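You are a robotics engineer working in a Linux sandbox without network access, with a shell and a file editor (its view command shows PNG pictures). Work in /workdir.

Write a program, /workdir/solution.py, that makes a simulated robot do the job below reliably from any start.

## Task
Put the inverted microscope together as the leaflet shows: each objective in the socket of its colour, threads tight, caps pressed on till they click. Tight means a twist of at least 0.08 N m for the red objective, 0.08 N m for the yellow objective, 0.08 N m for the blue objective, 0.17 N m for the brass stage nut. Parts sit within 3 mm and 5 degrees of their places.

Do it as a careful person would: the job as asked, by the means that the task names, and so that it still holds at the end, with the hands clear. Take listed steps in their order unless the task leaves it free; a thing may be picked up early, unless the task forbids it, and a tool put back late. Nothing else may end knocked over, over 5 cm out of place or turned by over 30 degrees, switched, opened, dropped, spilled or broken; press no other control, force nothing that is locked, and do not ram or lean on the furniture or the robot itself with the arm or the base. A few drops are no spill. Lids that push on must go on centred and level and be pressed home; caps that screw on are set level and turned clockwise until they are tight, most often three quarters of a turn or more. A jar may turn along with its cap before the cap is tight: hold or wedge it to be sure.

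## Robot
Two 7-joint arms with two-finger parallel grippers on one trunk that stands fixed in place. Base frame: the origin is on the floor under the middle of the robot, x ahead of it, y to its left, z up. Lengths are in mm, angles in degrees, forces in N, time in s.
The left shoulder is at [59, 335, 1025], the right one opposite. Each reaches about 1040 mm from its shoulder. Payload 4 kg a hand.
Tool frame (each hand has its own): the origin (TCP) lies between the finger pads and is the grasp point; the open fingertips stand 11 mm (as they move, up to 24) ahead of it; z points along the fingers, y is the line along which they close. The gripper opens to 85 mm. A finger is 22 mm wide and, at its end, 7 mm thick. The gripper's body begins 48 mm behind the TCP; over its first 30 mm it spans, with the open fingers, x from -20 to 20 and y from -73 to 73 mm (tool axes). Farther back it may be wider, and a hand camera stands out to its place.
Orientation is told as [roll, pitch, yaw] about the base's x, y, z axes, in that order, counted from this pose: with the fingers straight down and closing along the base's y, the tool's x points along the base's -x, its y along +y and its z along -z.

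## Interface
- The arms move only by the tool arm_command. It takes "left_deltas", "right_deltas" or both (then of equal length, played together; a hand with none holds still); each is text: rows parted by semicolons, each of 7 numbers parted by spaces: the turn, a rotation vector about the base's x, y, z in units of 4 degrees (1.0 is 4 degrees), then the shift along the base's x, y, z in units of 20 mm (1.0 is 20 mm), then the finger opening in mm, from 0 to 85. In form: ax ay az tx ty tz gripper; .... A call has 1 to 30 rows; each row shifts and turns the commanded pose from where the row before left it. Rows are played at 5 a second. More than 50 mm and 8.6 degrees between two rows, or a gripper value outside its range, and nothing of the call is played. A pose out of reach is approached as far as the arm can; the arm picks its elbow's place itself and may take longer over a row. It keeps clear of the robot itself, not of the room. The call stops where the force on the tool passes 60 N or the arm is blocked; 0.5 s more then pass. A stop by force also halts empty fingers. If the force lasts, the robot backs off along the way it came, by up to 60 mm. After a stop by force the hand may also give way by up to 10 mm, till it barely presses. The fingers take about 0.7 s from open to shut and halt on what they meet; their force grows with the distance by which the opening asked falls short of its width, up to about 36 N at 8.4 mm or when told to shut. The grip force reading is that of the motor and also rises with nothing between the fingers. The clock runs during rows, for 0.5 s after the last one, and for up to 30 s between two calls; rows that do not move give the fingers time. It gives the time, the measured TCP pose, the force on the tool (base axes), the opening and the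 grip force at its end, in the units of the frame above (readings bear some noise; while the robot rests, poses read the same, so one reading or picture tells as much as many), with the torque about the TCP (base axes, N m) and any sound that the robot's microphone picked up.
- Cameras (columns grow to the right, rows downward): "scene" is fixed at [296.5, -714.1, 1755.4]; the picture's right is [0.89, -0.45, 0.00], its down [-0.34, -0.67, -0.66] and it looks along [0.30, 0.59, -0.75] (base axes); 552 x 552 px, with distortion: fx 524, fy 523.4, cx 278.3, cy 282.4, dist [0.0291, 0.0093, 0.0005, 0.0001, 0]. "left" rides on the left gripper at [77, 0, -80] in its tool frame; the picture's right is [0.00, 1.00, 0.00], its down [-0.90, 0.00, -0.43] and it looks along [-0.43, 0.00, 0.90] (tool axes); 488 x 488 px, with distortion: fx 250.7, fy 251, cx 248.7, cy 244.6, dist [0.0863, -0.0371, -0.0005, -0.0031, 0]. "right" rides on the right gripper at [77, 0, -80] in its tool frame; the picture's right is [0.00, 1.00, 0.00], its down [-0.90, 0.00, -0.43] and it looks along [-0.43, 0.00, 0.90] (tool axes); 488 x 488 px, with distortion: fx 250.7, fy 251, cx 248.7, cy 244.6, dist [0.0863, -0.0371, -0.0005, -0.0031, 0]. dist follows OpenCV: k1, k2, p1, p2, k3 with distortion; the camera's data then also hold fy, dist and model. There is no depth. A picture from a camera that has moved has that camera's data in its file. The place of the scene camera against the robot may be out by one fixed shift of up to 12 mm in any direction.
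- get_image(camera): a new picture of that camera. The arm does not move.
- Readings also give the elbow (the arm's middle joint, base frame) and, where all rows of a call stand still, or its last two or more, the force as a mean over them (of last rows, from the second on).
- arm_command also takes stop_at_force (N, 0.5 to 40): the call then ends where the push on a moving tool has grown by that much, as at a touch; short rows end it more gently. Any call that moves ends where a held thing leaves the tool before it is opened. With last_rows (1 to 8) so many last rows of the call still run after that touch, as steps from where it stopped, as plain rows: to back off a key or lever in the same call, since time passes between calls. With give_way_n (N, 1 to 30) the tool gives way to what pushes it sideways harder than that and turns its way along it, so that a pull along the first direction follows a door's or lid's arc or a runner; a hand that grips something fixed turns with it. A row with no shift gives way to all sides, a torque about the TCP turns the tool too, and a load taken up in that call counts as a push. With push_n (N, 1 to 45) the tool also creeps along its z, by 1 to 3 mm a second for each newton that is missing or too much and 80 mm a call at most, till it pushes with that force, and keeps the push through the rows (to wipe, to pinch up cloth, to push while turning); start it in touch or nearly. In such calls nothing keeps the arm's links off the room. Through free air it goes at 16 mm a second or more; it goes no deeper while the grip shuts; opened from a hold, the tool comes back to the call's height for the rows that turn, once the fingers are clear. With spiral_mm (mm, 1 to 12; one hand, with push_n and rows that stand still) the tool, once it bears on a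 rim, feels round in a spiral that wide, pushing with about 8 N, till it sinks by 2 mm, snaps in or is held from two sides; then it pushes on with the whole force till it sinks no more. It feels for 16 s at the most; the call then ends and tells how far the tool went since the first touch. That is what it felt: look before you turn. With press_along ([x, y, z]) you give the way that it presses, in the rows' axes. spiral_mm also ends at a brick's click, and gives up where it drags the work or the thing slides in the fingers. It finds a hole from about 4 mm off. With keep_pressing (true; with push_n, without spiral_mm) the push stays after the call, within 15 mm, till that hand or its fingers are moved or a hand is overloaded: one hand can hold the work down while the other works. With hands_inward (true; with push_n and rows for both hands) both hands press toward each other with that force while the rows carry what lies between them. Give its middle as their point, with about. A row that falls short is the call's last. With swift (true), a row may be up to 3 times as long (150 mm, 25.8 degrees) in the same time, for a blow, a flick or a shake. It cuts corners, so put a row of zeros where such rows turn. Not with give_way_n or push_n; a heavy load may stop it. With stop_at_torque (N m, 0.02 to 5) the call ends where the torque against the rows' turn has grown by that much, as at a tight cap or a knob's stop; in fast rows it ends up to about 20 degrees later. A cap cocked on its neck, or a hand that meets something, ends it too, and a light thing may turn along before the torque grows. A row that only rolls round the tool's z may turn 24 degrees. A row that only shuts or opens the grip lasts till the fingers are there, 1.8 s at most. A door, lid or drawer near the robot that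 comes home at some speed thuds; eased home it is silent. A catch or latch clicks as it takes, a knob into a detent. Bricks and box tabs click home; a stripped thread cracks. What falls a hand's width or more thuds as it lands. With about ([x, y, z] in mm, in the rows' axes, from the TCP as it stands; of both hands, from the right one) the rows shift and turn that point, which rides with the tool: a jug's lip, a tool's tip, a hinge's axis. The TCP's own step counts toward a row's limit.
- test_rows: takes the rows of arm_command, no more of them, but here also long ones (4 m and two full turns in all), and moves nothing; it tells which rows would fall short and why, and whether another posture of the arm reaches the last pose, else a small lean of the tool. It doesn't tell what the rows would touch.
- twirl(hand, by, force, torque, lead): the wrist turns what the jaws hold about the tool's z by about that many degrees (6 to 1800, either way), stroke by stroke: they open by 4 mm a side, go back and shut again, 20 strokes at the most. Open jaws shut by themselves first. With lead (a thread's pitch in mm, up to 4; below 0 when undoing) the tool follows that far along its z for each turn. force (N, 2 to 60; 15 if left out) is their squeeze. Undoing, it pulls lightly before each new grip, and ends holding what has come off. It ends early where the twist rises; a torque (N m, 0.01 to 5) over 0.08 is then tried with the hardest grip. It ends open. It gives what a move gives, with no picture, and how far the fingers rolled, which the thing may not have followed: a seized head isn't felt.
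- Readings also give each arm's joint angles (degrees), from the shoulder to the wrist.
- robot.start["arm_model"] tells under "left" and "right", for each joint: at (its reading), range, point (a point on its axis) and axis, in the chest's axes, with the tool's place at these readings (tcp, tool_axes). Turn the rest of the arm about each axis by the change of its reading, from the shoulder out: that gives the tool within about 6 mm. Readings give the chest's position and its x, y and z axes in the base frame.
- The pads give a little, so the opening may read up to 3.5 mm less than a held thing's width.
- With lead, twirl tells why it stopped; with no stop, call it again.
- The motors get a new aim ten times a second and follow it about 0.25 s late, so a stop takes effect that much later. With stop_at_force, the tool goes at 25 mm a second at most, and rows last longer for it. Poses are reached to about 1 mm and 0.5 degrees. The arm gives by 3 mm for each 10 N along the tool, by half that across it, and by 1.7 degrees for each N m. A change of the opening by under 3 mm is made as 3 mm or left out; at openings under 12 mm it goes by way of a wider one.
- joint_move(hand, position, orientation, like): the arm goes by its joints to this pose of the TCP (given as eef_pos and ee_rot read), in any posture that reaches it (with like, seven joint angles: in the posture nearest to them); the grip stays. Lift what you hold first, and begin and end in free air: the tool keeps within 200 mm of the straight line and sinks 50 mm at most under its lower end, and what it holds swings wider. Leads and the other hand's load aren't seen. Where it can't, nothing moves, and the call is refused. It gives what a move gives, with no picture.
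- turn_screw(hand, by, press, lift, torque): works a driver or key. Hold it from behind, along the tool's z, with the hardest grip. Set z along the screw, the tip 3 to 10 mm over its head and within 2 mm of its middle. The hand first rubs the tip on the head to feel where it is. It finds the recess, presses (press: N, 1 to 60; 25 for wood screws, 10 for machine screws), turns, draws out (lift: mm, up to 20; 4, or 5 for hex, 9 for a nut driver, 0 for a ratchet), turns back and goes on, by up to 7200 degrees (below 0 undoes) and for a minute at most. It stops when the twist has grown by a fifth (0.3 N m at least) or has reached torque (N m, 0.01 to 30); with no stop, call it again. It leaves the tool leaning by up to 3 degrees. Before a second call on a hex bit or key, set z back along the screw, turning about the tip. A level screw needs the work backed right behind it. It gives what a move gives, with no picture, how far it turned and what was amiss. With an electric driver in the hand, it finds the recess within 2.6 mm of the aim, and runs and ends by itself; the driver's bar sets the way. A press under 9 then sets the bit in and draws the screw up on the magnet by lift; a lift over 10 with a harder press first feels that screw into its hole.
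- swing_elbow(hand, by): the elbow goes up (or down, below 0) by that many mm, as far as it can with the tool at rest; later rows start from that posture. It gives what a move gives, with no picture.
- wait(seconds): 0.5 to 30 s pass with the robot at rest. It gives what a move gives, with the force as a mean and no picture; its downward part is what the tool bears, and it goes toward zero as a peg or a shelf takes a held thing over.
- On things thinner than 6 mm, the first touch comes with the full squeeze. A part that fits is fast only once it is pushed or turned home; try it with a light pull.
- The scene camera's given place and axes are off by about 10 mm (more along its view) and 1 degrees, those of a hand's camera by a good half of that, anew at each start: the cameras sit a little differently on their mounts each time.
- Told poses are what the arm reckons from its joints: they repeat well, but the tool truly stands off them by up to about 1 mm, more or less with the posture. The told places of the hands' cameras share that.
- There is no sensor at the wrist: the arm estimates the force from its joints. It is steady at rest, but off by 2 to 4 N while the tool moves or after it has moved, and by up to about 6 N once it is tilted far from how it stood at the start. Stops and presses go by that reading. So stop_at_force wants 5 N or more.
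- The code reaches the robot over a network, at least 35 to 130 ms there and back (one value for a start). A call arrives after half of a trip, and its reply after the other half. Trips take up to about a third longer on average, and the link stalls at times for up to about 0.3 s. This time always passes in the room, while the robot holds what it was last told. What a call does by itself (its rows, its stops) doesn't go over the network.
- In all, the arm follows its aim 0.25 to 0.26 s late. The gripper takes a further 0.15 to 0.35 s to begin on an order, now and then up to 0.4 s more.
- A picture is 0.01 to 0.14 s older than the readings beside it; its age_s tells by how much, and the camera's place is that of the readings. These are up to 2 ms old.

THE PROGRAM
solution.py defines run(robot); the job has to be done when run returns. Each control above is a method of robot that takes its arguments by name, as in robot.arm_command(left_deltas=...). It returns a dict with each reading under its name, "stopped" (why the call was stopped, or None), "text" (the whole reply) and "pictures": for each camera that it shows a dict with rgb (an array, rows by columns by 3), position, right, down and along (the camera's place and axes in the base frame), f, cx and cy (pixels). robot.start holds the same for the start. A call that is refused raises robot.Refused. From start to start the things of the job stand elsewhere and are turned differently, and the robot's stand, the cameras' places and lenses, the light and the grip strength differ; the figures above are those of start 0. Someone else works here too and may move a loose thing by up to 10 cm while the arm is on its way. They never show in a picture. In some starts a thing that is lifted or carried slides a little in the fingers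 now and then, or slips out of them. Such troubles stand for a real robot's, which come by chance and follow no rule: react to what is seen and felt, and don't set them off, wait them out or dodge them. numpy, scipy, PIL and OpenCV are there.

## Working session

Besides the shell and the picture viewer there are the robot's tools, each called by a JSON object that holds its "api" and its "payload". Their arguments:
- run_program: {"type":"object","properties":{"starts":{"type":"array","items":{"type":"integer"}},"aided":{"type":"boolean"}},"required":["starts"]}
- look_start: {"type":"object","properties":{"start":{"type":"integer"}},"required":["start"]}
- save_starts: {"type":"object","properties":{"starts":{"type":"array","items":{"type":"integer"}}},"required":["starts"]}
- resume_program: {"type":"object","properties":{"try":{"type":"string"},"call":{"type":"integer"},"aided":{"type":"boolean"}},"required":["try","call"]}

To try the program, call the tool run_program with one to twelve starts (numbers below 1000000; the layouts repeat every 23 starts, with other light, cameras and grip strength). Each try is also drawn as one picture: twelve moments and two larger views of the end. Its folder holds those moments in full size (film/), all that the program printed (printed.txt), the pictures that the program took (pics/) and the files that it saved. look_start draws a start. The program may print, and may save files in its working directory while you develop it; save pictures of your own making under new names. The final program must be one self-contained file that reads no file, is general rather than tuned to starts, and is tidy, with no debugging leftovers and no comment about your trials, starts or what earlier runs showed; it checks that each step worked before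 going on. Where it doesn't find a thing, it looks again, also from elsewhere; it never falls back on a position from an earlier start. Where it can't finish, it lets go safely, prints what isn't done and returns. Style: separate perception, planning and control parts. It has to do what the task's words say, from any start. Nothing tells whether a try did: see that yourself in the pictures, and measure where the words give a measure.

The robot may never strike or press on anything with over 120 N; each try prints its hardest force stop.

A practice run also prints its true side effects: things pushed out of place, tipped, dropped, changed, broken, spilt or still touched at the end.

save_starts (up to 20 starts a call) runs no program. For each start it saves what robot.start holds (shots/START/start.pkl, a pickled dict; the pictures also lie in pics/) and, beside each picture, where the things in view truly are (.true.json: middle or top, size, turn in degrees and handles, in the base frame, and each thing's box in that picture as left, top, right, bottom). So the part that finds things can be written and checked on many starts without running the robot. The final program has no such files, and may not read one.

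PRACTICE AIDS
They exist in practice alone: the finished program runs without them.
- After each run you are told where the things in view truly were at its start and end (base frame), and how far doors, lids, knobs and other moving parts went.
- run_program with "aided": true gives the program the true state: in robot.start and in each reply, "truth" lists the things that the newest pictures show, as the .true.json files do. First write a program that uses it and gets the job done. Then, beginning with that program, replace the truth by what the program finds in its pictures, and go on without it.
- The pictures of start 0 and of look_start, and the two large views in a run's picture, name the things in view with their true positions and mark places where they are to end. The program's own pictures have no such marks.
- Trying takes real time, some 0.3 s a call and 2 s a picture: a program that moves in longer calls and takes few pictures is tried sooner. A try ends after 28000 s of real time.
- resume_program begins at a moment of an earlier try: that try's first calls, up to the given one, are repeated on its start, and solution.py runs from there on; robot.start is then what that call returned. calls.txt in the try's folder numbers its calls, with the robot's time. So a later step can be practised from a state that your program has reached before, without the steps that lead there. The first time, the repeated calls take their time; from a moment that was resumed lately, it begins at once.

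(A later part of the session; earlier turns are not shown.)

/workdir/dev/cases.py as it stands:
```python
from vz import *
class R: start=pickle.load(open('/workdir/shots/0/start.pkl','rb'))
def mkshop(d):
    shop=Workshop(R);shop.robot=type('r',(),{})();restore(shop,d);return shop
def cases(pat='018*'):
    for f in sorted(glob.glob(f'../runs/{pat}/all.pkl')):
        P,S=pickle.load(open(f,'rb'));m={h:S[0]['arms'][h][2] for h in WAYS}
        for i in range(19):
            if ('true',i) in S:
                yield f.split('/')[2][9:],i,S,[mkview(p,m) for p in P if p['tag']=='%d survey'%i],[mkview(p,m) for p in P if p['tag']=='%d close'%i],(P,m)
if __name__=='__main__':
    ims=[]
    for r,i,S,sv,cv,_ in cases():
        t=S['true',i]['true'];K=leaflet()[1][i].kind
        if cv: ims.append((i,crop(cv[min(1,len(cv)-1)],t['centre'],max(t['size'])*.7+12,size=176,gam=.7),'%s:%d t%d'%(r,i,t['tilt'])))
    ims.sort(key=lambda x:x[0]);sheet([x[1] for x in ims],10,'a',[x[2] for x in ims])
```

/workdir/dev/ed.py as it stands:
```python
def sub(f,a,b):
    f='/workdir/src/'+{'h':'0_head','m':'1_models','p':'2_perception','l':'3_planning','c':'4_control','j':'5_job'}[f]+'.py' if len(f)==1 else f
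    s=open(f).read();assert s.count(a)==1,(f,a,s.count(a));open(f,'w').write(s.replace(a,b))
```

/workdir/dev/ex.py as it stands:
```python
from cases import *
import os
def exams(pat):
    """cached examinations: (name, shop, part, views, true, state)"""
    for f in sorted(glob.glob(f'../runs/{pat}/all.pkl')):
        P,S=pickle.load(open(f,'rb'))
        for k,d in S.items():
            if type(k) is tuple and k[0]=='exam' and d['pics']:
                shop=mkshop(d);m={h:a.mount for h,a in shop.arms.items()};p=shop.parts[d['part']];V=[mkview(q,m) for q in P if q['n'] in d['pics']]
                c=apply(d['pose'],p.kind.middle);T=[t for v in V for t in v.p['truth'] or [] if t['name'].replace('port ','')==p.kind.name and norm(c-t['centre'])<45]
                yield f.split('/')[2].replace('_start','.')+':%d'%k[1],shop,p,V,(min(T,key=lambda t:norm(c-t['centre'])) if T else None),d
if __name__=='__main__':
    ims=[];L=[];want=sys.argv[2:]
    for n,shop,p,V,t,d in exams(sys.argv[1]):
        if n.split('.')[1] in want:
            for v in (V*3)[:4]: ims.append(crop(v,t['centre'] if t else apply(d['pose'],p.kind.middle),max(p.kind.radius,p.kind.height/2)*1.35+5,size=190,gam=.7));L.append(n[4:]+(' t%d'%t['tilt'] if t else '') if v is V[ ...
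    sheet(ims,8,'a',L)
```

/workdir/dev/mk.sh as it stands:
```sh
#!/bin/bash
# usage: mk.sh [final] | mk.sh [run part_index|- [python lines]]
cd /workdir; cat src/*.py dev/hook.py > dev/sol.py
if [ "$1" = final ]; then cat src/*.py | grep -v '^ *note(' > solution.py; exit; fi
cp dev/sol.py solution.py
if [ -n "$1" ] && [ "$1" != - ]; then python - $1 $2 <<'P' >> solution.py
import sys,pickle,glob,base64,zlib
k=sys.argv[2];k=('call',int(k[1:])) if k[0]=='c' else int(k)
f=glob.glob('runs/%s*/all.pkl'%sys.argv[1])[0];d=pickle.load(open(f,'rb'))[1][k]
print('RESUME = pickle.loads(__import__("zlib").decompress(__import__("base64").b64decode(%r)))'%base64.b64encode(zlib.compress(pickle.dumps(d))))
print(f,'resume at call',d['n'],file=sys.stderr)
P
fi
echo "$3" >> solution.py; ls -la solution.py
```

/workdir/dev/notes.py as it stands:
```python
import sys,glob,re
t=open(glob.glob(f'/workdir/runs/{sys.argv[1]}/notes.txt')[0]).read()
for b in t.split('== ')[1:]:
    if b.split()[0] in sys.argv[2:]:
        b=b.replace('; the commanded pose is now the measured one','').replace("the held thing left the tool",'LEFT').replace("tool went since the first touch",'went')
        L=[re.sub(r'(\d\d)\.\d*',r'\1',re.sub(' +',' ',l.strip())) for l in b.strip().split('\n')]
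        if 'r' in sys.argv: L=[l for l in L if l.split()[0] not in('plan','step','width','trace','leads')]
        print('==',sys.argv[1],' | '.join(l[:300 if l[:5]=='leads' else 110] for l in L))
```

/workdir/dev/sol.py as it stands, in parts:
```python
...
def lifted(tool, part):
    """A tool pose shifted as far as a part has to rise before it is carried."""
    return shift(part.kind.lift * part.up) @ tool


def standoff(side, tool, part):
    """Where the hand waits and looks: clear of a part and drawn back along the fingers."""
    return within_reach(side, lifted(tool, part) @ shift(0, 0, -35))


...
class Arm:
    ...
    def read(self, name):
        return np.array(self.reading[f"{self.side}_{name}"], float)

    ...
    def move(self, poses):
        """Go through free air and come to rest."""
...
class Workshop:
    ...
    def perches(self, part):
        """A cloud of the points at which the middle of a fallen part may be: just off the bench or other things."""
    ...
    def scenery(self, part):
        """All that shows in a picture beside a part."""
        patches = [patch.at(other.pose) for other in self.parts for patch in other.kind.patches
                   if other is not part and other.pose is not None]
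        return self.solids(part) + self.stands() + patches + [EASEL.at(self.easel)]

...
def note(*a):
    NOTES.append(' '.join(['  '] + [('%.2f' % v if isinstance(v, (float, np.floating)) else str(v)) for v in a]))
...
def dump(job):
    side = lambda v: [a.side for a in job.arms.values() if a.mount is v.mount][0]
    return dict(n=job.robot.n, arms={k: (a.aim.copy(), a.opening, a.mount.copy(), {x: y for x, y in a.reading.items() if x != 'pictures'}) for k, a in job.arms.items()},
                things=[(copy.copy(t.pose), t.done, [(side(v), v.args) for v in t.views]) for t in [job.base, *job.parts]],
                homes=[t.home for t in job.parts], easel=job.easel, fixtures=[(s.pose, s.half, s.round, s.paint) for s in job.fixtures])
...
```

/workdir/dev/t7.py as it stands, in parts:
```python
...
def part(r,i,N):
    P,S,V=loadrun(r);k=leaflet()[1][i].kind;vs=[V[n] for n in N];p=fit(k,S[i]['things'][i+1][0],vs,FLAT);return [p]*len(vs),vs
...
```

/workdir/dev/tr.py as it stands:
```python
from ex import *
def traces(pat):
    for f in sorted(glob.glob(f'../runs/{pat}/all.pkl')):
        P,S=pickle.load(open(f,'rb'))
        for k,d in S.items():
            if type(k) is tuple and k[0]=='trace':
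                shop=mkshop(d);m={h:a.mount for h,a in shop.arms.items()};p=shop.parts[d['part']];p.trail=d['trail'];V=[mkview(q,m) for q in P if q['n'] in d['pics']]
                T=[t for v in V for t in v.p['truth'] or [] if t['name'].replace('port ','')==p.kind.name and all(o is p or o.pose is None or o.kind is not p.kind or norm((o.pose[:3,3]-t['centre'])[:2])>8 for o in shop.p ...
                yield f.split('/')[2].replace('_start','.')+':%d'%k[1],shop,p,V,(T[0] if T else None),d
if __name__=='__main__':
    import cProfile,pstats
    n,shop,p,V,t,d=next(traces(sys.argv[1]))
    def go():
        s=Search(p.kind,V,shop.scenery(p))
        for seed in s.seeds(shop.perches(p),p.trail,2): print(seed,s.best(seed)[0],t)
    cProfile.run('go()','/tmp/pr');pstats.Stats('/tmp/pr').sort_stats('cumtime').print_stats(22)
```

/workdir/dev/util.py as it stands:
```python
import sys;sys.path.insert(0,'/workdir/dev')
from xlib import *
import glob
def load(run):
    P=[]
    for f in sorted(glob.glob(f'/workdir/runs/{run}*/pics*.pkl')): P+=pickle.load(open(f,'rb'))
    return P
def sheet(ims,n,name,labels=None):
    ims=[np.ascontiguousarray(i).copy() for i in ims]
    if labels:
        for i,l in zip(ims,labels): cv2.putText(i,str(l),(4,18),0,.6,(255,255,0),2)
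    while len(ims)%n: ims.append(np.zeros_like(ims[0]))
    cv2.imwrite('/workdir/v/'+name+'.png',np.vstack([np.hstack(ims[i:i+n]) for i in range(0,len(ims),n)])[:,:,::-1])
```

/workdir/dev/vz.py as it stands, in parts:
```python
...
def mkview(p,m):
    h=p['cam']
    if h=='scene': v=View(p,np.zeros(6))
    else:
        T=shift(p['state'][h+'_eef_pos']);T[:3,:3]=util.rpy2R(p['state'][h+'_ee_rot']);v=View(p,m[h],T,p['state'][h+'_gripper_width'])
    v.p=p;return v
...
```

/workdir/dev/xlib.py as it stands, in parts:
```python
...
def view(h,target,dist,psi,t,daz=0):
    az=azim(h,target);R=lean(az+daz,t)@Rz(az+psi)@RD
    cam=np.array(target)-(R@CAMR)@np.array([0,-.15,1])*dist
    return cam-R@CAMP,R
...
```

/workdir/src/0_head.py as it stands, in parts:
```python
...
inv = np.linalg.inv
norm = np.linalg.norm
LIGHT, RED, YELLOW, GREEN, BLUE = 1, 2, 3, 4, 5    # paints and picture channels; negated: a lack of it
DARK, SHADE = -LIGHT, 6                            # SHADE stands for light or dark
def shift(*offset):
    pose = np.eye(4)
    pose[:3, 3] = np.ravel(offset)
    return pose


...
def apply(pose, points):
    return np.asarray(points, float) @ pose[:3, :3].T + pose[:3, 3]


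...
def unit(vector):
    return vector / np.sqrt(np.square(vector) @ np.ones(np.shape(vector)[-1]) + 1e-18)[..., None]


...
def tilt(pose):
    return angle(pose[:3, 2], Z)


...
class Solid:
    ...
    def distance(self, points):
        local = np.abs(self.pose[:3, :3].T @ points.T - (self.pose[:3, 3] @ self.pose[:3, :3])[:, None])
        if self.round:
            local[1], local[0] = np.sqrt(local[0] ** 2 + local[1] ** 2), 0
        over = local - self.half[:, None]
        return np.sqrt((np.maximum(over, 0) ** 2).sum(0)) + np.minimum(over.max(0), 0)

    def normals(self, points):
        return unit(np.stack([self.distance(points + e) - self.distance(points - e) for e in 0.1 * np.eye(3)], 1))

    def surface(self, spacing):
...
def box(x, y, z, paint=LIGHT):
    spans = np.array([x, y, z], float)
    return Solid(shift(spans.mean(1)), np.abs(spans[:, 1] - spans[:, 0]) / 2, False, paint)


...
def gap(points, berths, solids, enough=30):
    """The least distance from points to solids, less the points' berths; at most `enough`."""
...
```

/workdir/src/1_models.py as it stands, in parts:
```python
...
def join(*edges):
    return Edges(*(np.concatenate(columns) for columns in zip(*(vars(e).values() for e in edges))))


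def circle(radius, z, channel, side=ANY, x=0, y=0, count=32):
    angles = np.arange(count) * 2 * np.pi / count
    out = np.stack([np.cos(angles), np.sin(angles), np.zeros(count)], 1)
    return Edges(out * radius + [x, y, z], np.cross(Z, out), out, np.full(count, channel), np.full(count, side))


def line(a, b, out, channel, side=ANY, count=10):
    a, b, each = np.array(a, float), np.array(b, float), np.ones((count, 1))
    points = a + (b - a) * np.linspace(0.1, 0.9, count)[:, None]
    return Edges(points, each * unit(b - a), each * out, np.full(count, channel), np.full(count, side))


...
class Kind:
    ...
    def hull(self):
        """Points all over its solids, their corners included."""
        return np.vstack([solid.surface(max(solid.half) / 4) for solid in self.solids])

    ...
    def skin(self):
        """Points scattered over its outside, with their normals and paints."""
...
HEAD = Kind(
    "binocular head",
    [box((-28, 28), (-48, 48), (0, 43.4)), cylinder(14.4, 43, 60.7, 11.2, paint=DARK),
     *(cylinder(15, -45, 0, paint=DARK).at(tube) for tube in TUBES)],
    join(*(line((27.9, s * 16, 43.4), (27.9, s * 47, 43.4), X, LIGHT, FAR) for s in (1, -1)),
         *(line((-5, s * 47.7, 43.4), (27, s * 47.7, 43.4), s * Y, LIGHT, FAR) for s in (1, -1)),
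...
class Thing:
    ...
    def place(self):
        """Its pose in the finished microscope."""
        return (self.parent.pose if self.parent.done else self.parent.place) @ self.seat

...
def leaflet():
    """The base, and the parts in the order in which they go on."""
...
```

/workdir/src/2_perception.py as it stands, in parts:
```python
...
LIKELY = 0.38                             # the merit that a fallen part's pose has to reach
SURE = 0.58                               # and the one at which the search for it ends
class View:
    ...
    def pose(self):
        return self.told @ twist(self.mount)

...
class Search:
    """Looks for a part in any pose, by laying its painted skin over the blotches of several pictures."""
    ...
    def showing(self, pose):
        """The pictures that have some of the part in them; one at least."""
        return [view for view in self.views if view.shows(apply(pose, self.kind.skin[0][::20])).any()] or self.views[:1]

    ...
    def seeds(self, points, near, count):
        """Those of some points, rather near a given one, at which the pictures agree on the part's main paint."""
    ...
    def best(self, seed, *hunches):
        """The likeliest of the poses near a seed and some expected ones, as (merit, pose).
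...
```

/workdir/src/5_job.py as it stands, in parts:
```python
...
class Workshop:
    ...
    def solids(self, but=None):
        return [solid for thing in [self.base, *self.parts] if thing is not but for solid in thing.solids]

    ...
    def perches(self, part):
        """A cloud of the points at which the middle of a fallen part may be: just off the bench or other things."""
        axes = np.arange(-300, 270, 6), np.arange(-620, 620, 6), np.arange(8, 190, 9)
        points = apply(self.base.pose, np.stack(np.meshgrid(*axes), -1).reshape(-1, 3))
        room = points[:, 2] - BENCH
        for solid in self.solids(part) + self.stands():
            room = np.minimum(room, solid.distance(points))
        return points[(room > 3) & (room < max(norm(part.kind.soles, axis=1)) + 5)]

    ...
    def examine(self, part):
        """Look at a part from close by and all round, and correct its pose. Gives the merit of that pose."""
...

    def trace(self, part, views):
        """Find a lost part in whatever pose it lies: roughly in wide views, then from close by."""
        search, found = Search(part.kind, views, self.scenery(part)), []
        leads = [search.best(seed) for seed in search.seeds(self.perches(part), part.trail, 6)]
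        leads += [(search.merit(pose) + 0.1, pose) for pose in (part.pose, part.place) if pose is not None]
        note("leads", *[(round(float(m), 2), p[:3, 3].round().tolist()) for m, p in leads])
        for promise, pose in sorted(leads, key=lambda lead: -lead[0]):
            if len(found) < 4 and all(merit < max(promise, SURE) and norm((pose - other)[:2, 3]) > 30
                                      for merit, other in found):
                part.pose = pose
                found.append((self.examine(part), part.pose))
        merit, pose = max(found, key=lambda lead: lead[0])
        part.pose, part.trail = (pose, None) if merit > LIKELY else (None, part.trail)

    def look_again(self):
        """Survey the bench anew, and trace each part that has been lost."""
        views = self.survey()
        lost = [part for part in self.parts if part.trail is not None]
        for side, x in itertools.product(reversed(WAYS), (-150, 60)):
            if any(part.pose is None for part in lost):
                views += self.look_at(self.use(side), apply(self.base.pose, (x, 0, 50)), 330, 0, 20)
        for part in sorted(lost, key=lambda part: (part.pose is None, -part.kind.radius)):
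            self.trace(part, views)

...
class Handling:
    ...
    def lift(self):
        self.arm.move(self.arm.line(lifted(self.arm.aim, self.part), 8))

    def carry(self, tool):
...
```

View /workdir/v/a.png

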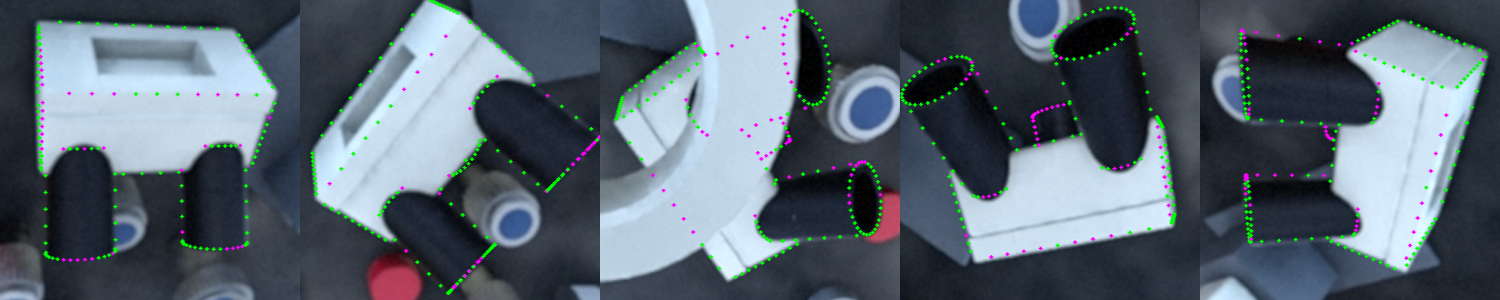

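```bash
cd /workdir/dev && cat > b0.py <<'E'
from tr import *
# cache benchmark cases
def strip(d): return dict(d,things=[(a,b,[]) for a,b,c in d['things']])
seen=[];T=[];E=[]
for pat in ('019*','020*','021*','02[2-9]*','03*'):
    for n,shop,p,V,t,d in traces(pat):
        if t and (n[:6],t['centre']) not in seen and t['centre'][2]>890: seen.append((n[:6],t['centre']));T.append((n,strip(d),[v.p for v in V],t))
    seen=[]
    for n,shop,p,V,t,d in exams(pat):
        if t and (n[:6],t['centre']) not in seen and not(n[:3]=='020' and int(n[-3:])>860): seen.append((n[:6],t['centre']));E.append((n,strip(d),[v.p for v in V],t))
for r,i,S,sv,cv,_ in cases('018*'):
    d=strip(S['true',i]);d.setdefault('homes',[x[0] for x in S[0]['things'][1:]]);d['part']=i;t=d['true'];K=leaflet()[1][i].kind
    if not t or t['centre'][2]<890: continue
    d['trail']=d['homes'][i][:3,3];T.append(('018.%s'%r,dict(d,things=[(None,b,c) if k==i+1 else (a,b,c) for k,(a,b,c) in enumerate(d['things'])]),[v.p for v in sv],t))
    d['things'][i+1]=(shift(np.array(t['centre'])-K.middle+2),False,[])
    if cv: E.append(('018.%s'%r,d,[v.p for v in (cv if len(cv)>2 else cv+sv)],t))
pickle.dump(T,open('bt.pkl','wb'));pickle.dump(E,open('be.pkl','wb'));print(len(T),len(E))
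E
cat > b1.py <<'E'
from ex import *
only=[int(a) for a in sys.argv[2:]];out={}
for n,d,P,t in pickle.load(open('b%s.pkl'%sys.argv[1],'rb')):
    i=d['part']
    if only and i not in only: continue
    shop=mkshop(d);m={h:a.mount for h,a in shop.arms.items()};p=shop.parts[i];K=p.kind;V=[mkview(q,m) for q in P];t0=time.time()
    err=lambda pose:norm(apply(pose,(K.hull.max(0)+K.hull.min(0))/2)-t['centre'])
    s=Search(K,V,shop.scenery(p))
    if sys.argv[1]=='t':
        L=[s.best(x) for x in s.seeds(shop.perches(p),d['trail'],6)];ok=[k for k,l in enumerate(L) if err(l[1])<max(25,K.radius*.6)]
        k=max(ok,key=lambda k:L[k][0]) if ok else None
        r='MISS' if k is None else 's%d %.2f/%.2f e%d'%(k,L[k][0],max([l[0] for j,l in enumerate(L) if j not in ok]+[0]),err(L[k][1]))
    else:
        m,q=s.best(apply(p.pose,K.middle),p.pose);r='%.2f t%d'%(m,round(tilt(q)))+(' BAD/%d e%d'%(t['tilt'],err(q)) if err(q)>3 or abs(tilt(q)-t['tilt'])>8 else '')
    out.setdefault(i,[]).append('%s %s %ds'%(n[1:],r,time.time()-t0))
for i in sorted(out): print(i,' | '.join(out[i]))
E
python - <<'E'
from ed import sub
sub('m','''        """Points scattered over its outside, with their normals and paints."""
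''','''        """Points scattered over its outside, their paints, and how well each shows from each of the SIGHTS."""
''')
sub('m','''            pieces.append((points, solid.normals(points), paints))
''','''            rays = (points[:, None, None] + SIGHTS[:, None] * np.arange(3, 70, 5)[:, None]).reshape(-1, 3)
            room = np.min([other.distance(rays) for other in self.solids], 0).reshape(len(points), len(SIGHTS), -1)
            pieces.append((points, paints, np.clip(solid.normals(points) @ SIGHTS.T + 0.1, 0, 0.5) * (room.min(2) > -1)))
''')
sub('m','''FAR, ANY, NEAR = 1, 0, -1 ''','''SIGHTS = unit(box(*[(-1, 1)] * 3).surface(0.26))   # directions all round
FAR, ANY, NEAR = 1, 0, -1 ''')
sub('p',"np.unique(kind.skin[2], return_inverse=True)","np.unique(kind.skin[1], return_inverse=True)")
sub('p',"np.clip(self.kind.skin[2] % SHADE","np.clip(self.kind.skin[1] % SHADE")
sub('p','''        points, normals = ((vectors @ turns.as_matrix().transpose(0, 2, 1)).reshape(-1, 3)
                           for vectors in (self.kind.skin[0] - self.kind.middle, self.kind.skin[1]))
        points += np.repeat(middles, len(self.paint_of), axis=0)
''','''        points, _, showing = self.kind.skin
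        points = ((points - self.kind.middle) @ turns.inv().as_matrix() + middles[:, None]).reshape(-1, 3)
''')
sub('p','''                facing = np.clip((unit(view.pose[:3, 3] - points) * normals).sum(1) + 0.1, 0, 0.5)
''','''                facing = showing.T[(turns.inv().apply(view.pose[:3, 3] - middles) @ SIGHTS.T).argmax(1)].ravel()
''')
sub('p','''            likeness = np.minimum(likeness, -np.max([*hues.values()], 0))
''','''            likeness = np.minimum(likeness, -np.max([*hues.values()], 0) if paint == LIGHT else 0.5)
''')
E
./mk.sh >/dev/null; python b0.py; (python b1.py e 4 9 15 16 8 18 > o1.txt & python b1.py t 4 9 15 16 8 18 > o2.txt; wait); cat o1.txt o2.txt
```

```text
56 62
Still running in the background as job /tmp/bash_jobs.1000/3d9debec3677 (pid 28402).
```

```bash
cd /workdir/dev && cat o1.txt; ps aux | grep b1.py | head -3; python -c "
from vz import *
print(len(SIGHTS));t=time.time();HEAD.skin;print(time.time()-t)"; echo $OMP_NUM_THREADS $OPENBLAS_NUM_THREADS
```

```text
4 21.18:234 0.79 t7 17s | 21.18:280 0.79 t7 16s | 21.18:310 0.83 t0 18s | 21.5:259 0.35 t180 BAD/162 e16 17s | 21.9:398 0.20 t0 BAD/2 e19 15s | 21.9:440 0.76 t3 15s | 18.1 0.78 t9 12s | 18.15 0.85 t9 13s | 18.16 0.83 t0 14s | 18.8 0.85 t0 12s
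8 19.6:251 0.88 t0 8s | 19.8:393 0.82 t0 7s | 21.18:291 0.84 t0 7s | 21.9:485 0.70 t0 7s
9 21.12:573 0.67 t90 17s | 21.12:592 0.64 t0 19s | 21.4:435 0.53 t92 19s | 18.16 0.72 t159 15s
15 18.16 0.35 t55 BAD/58 e6 16s
16 19.6:517 0.68 t0 6s | 19.6:551 0.73 t0 5s | 19.6:585 0.68 t0 5s | 19.8:779 0.44 t78 6s | 19.8:833 0.42 t174 BAD/78 e12 6s | 19.8:897 0.42 t78 6s
18 21.18:741 0.62 t180 BAD/0 e1 5s
agent    28745  0.0  0.0   4320  2668 ?        S    08:23   0:00 grep b1.py
386
0.36296677589416504
```

```bash
cd /workdir/dev && python - <<'E'
from ed import sub
sub('l','''def standoff(''','''def sidestep(part, solids):
    """The least shift that takes a loose part out from under whatever overhangs it."""
    skin = np.vstack([solid.surface(6) for solid in part.solids])
    column = np.vstack([skin + height * Z for height in np.linspace(2, part.kind.lift, 6)])
    steps = [np.zeros(3), *(step for radius in (8, 16, 30, 50) for step in circle(radius, 2, 0, count=8).point)]
    return next((step for step in steps if part.engaged or gap(column + step, 0, solids) > 1), steps[0])


def standoff(''')
sub('j','''        self.arm.move(self.arm.line(lifted(self.arm.aim, self.part), 8))
''','''        arm, aside = self.arm, sidestep(self.part, self.shop.solids(self.part))
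        if aside.any():
            note("sidestep", aside)
            arm.move(arm.line(shift(aside) @ arm.aim, 4))
        arm.move(arm.line(lifted(arm.aim, self.part), 8))
''')
s=open('../src/5_job.py').read()
a=s.index('    def trace(');b=s.index('    def look_again')
s=s[:a]+'''    def leads(self, part, views):
        """Poses that a lost part may have, the likeliest first, each with the merit that would settle the matter."""
        if part.pose is not None:
            yield part.pose, LIKELY + 0.05
        if norm(part.trail - part.place[:3, 3]) < part.kind.entry + 40:
            yield part.place, SURE
        search = Search(part.kind, views, self.scenery(part))
        rated = [search.best(seed) for seed in search.seeds(self.perches(part), part.trail, 6)]
        note("leads", *[(round(float(m), 2), p[:3, 3].round().tolist()) for m, p in rated])
        yield from [(pose, SURE) for _, pose in sorted(rated, key=lambda pair: -pair[0])][:4]

    def trace(self, part, views):
        """Find a lost part in whatever pose it lies: roughly in wide views, then from close by."""
        found = []
        for pose, enough in self.leads(part, views):
            if all(norm((pose - other)[:3, 3]) > 20 for _, other in found):
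                part.pose = pose
                found.append((self.examine(part), part.pose))
                if found[-1][0] > enough:
                    break
        merit, pose = max(found, key=lambda pair: pair[0])
        part.pose, part.trail = (pose, None) if merit > LIKELY else (None, part.trail)

'''+s[b:]
open('../src/5_job.py','w').write(s)
sub('j',"np.arange(-300, 270, 6)","np.arange(-200, 330, 6)")
E
python notes.py 021_start12 0 | cut -c1-900;  python notes.py 021_start18 18 | cut -c1-900; sleep 200; cat o2.txt
```

```text
== 021_start12 0 black socket stopper call 81 t 176 | step at call 81 | plan left 15 -51 -21 0 4.05 9.28 | close look 1.00 [ 543 -257 906 ] [ 0.53 -2.44] | width 10 0.0 | back out the fingers did not close on it | found black socket stopper 1.00 [490 308 906] | found grey eyecup 0.97 [ 542 -256 899] | trace black socket stopper 107 | leads (0.48, [620, -149, 905]) (0.47, [624, -158, 924]) (0.41, [598, -139, 919]) (0.47, [605, -153, 919]) (0.47, [640, -157, 905]) (0.45, [636, -164, 919]) (0.95, [491, 309, 906]) (0.33, [601, 185, 972]) | examined black socket stopper 5 0.77 [491 308 906 ] 0.00 | TRUE tilt 0 err [ 0.5 -0.2 0. ] | exam 119 | step at call 119 | plan left 10 -20 -21 0 13 9.86 | close look 1.00 [491 308 906 ] [ 0.1 -0.22] | width 22 38 | in hand 0.59 0.65 [-0.04 0. 0.55] [ 0. -0.17 0. ] | insert -0.10 [-0.14 0.39] | press -0.50 24 False | ! 135 {'heard': 'snap'} | TRUTH [-33 0.
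== 021_start18 18 lamp house call 702 t 1876 | step at call 702 | plan left 30 -36 -26 0 4.27 4.37 | close look 1.00 [ 674 -246 900] [0.62 1.35] | width 49 31 | ! 709 {'stopped in row 5 (left hand)': 'LEFT'} | back out the left arm was stopped: stopped in row 5 (left hand): LEFT | found lamp house 0.99 [ 677 -244 900] | trace lamp house 730 | leads (0.81, [677, -244, 945]) (0.29, [454, -203, 925]) (0.16, [441, -8.0, 925]) (0.41, [391, -138, 925]) (0.06, [705, -92, 925]) (0.12, [787, -12, 959]) (0.86, [677, -245, 900]) (0.19, [674, 144, 1158]) | examined lamp house 5 0.64 [ 677 -244 900 ] 0.00 | TRUE tilt 0 err [-0.7 -1.1 -0.3] | exam 741 | step at call 741 | plan left 30 -37 -26 0 4.24 4.37 | close look 1.00 [ 678 -243 900 ] [0.88 1. ] | width 49 31 | in hand 0.85 0.84 [0.52 0. 0.54] [0. 1.16 0. ] | insert -1.26 [-0.05 0.23] | ! 760 {'heard': 'snap'} | press -1.00 15 True | END t 2034 re
```

```bash
cd /workdir; ls; wc -l src/*; ps aux | grep python | head
```

```text
dev
pics
runs
shots
solution.py
src
src_bak1
src_bak2
start0
v
  137 src/0_head.py
  371 src/1_models.py
  477 src/2_perception.py
  315 src/3_planning.py
  207 src/4_control.py
  455 src/5_job.py
 1962 total
agent    28796  0.0  0.0   4320  2628 ?        S    08:26   0:00 grep python
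```

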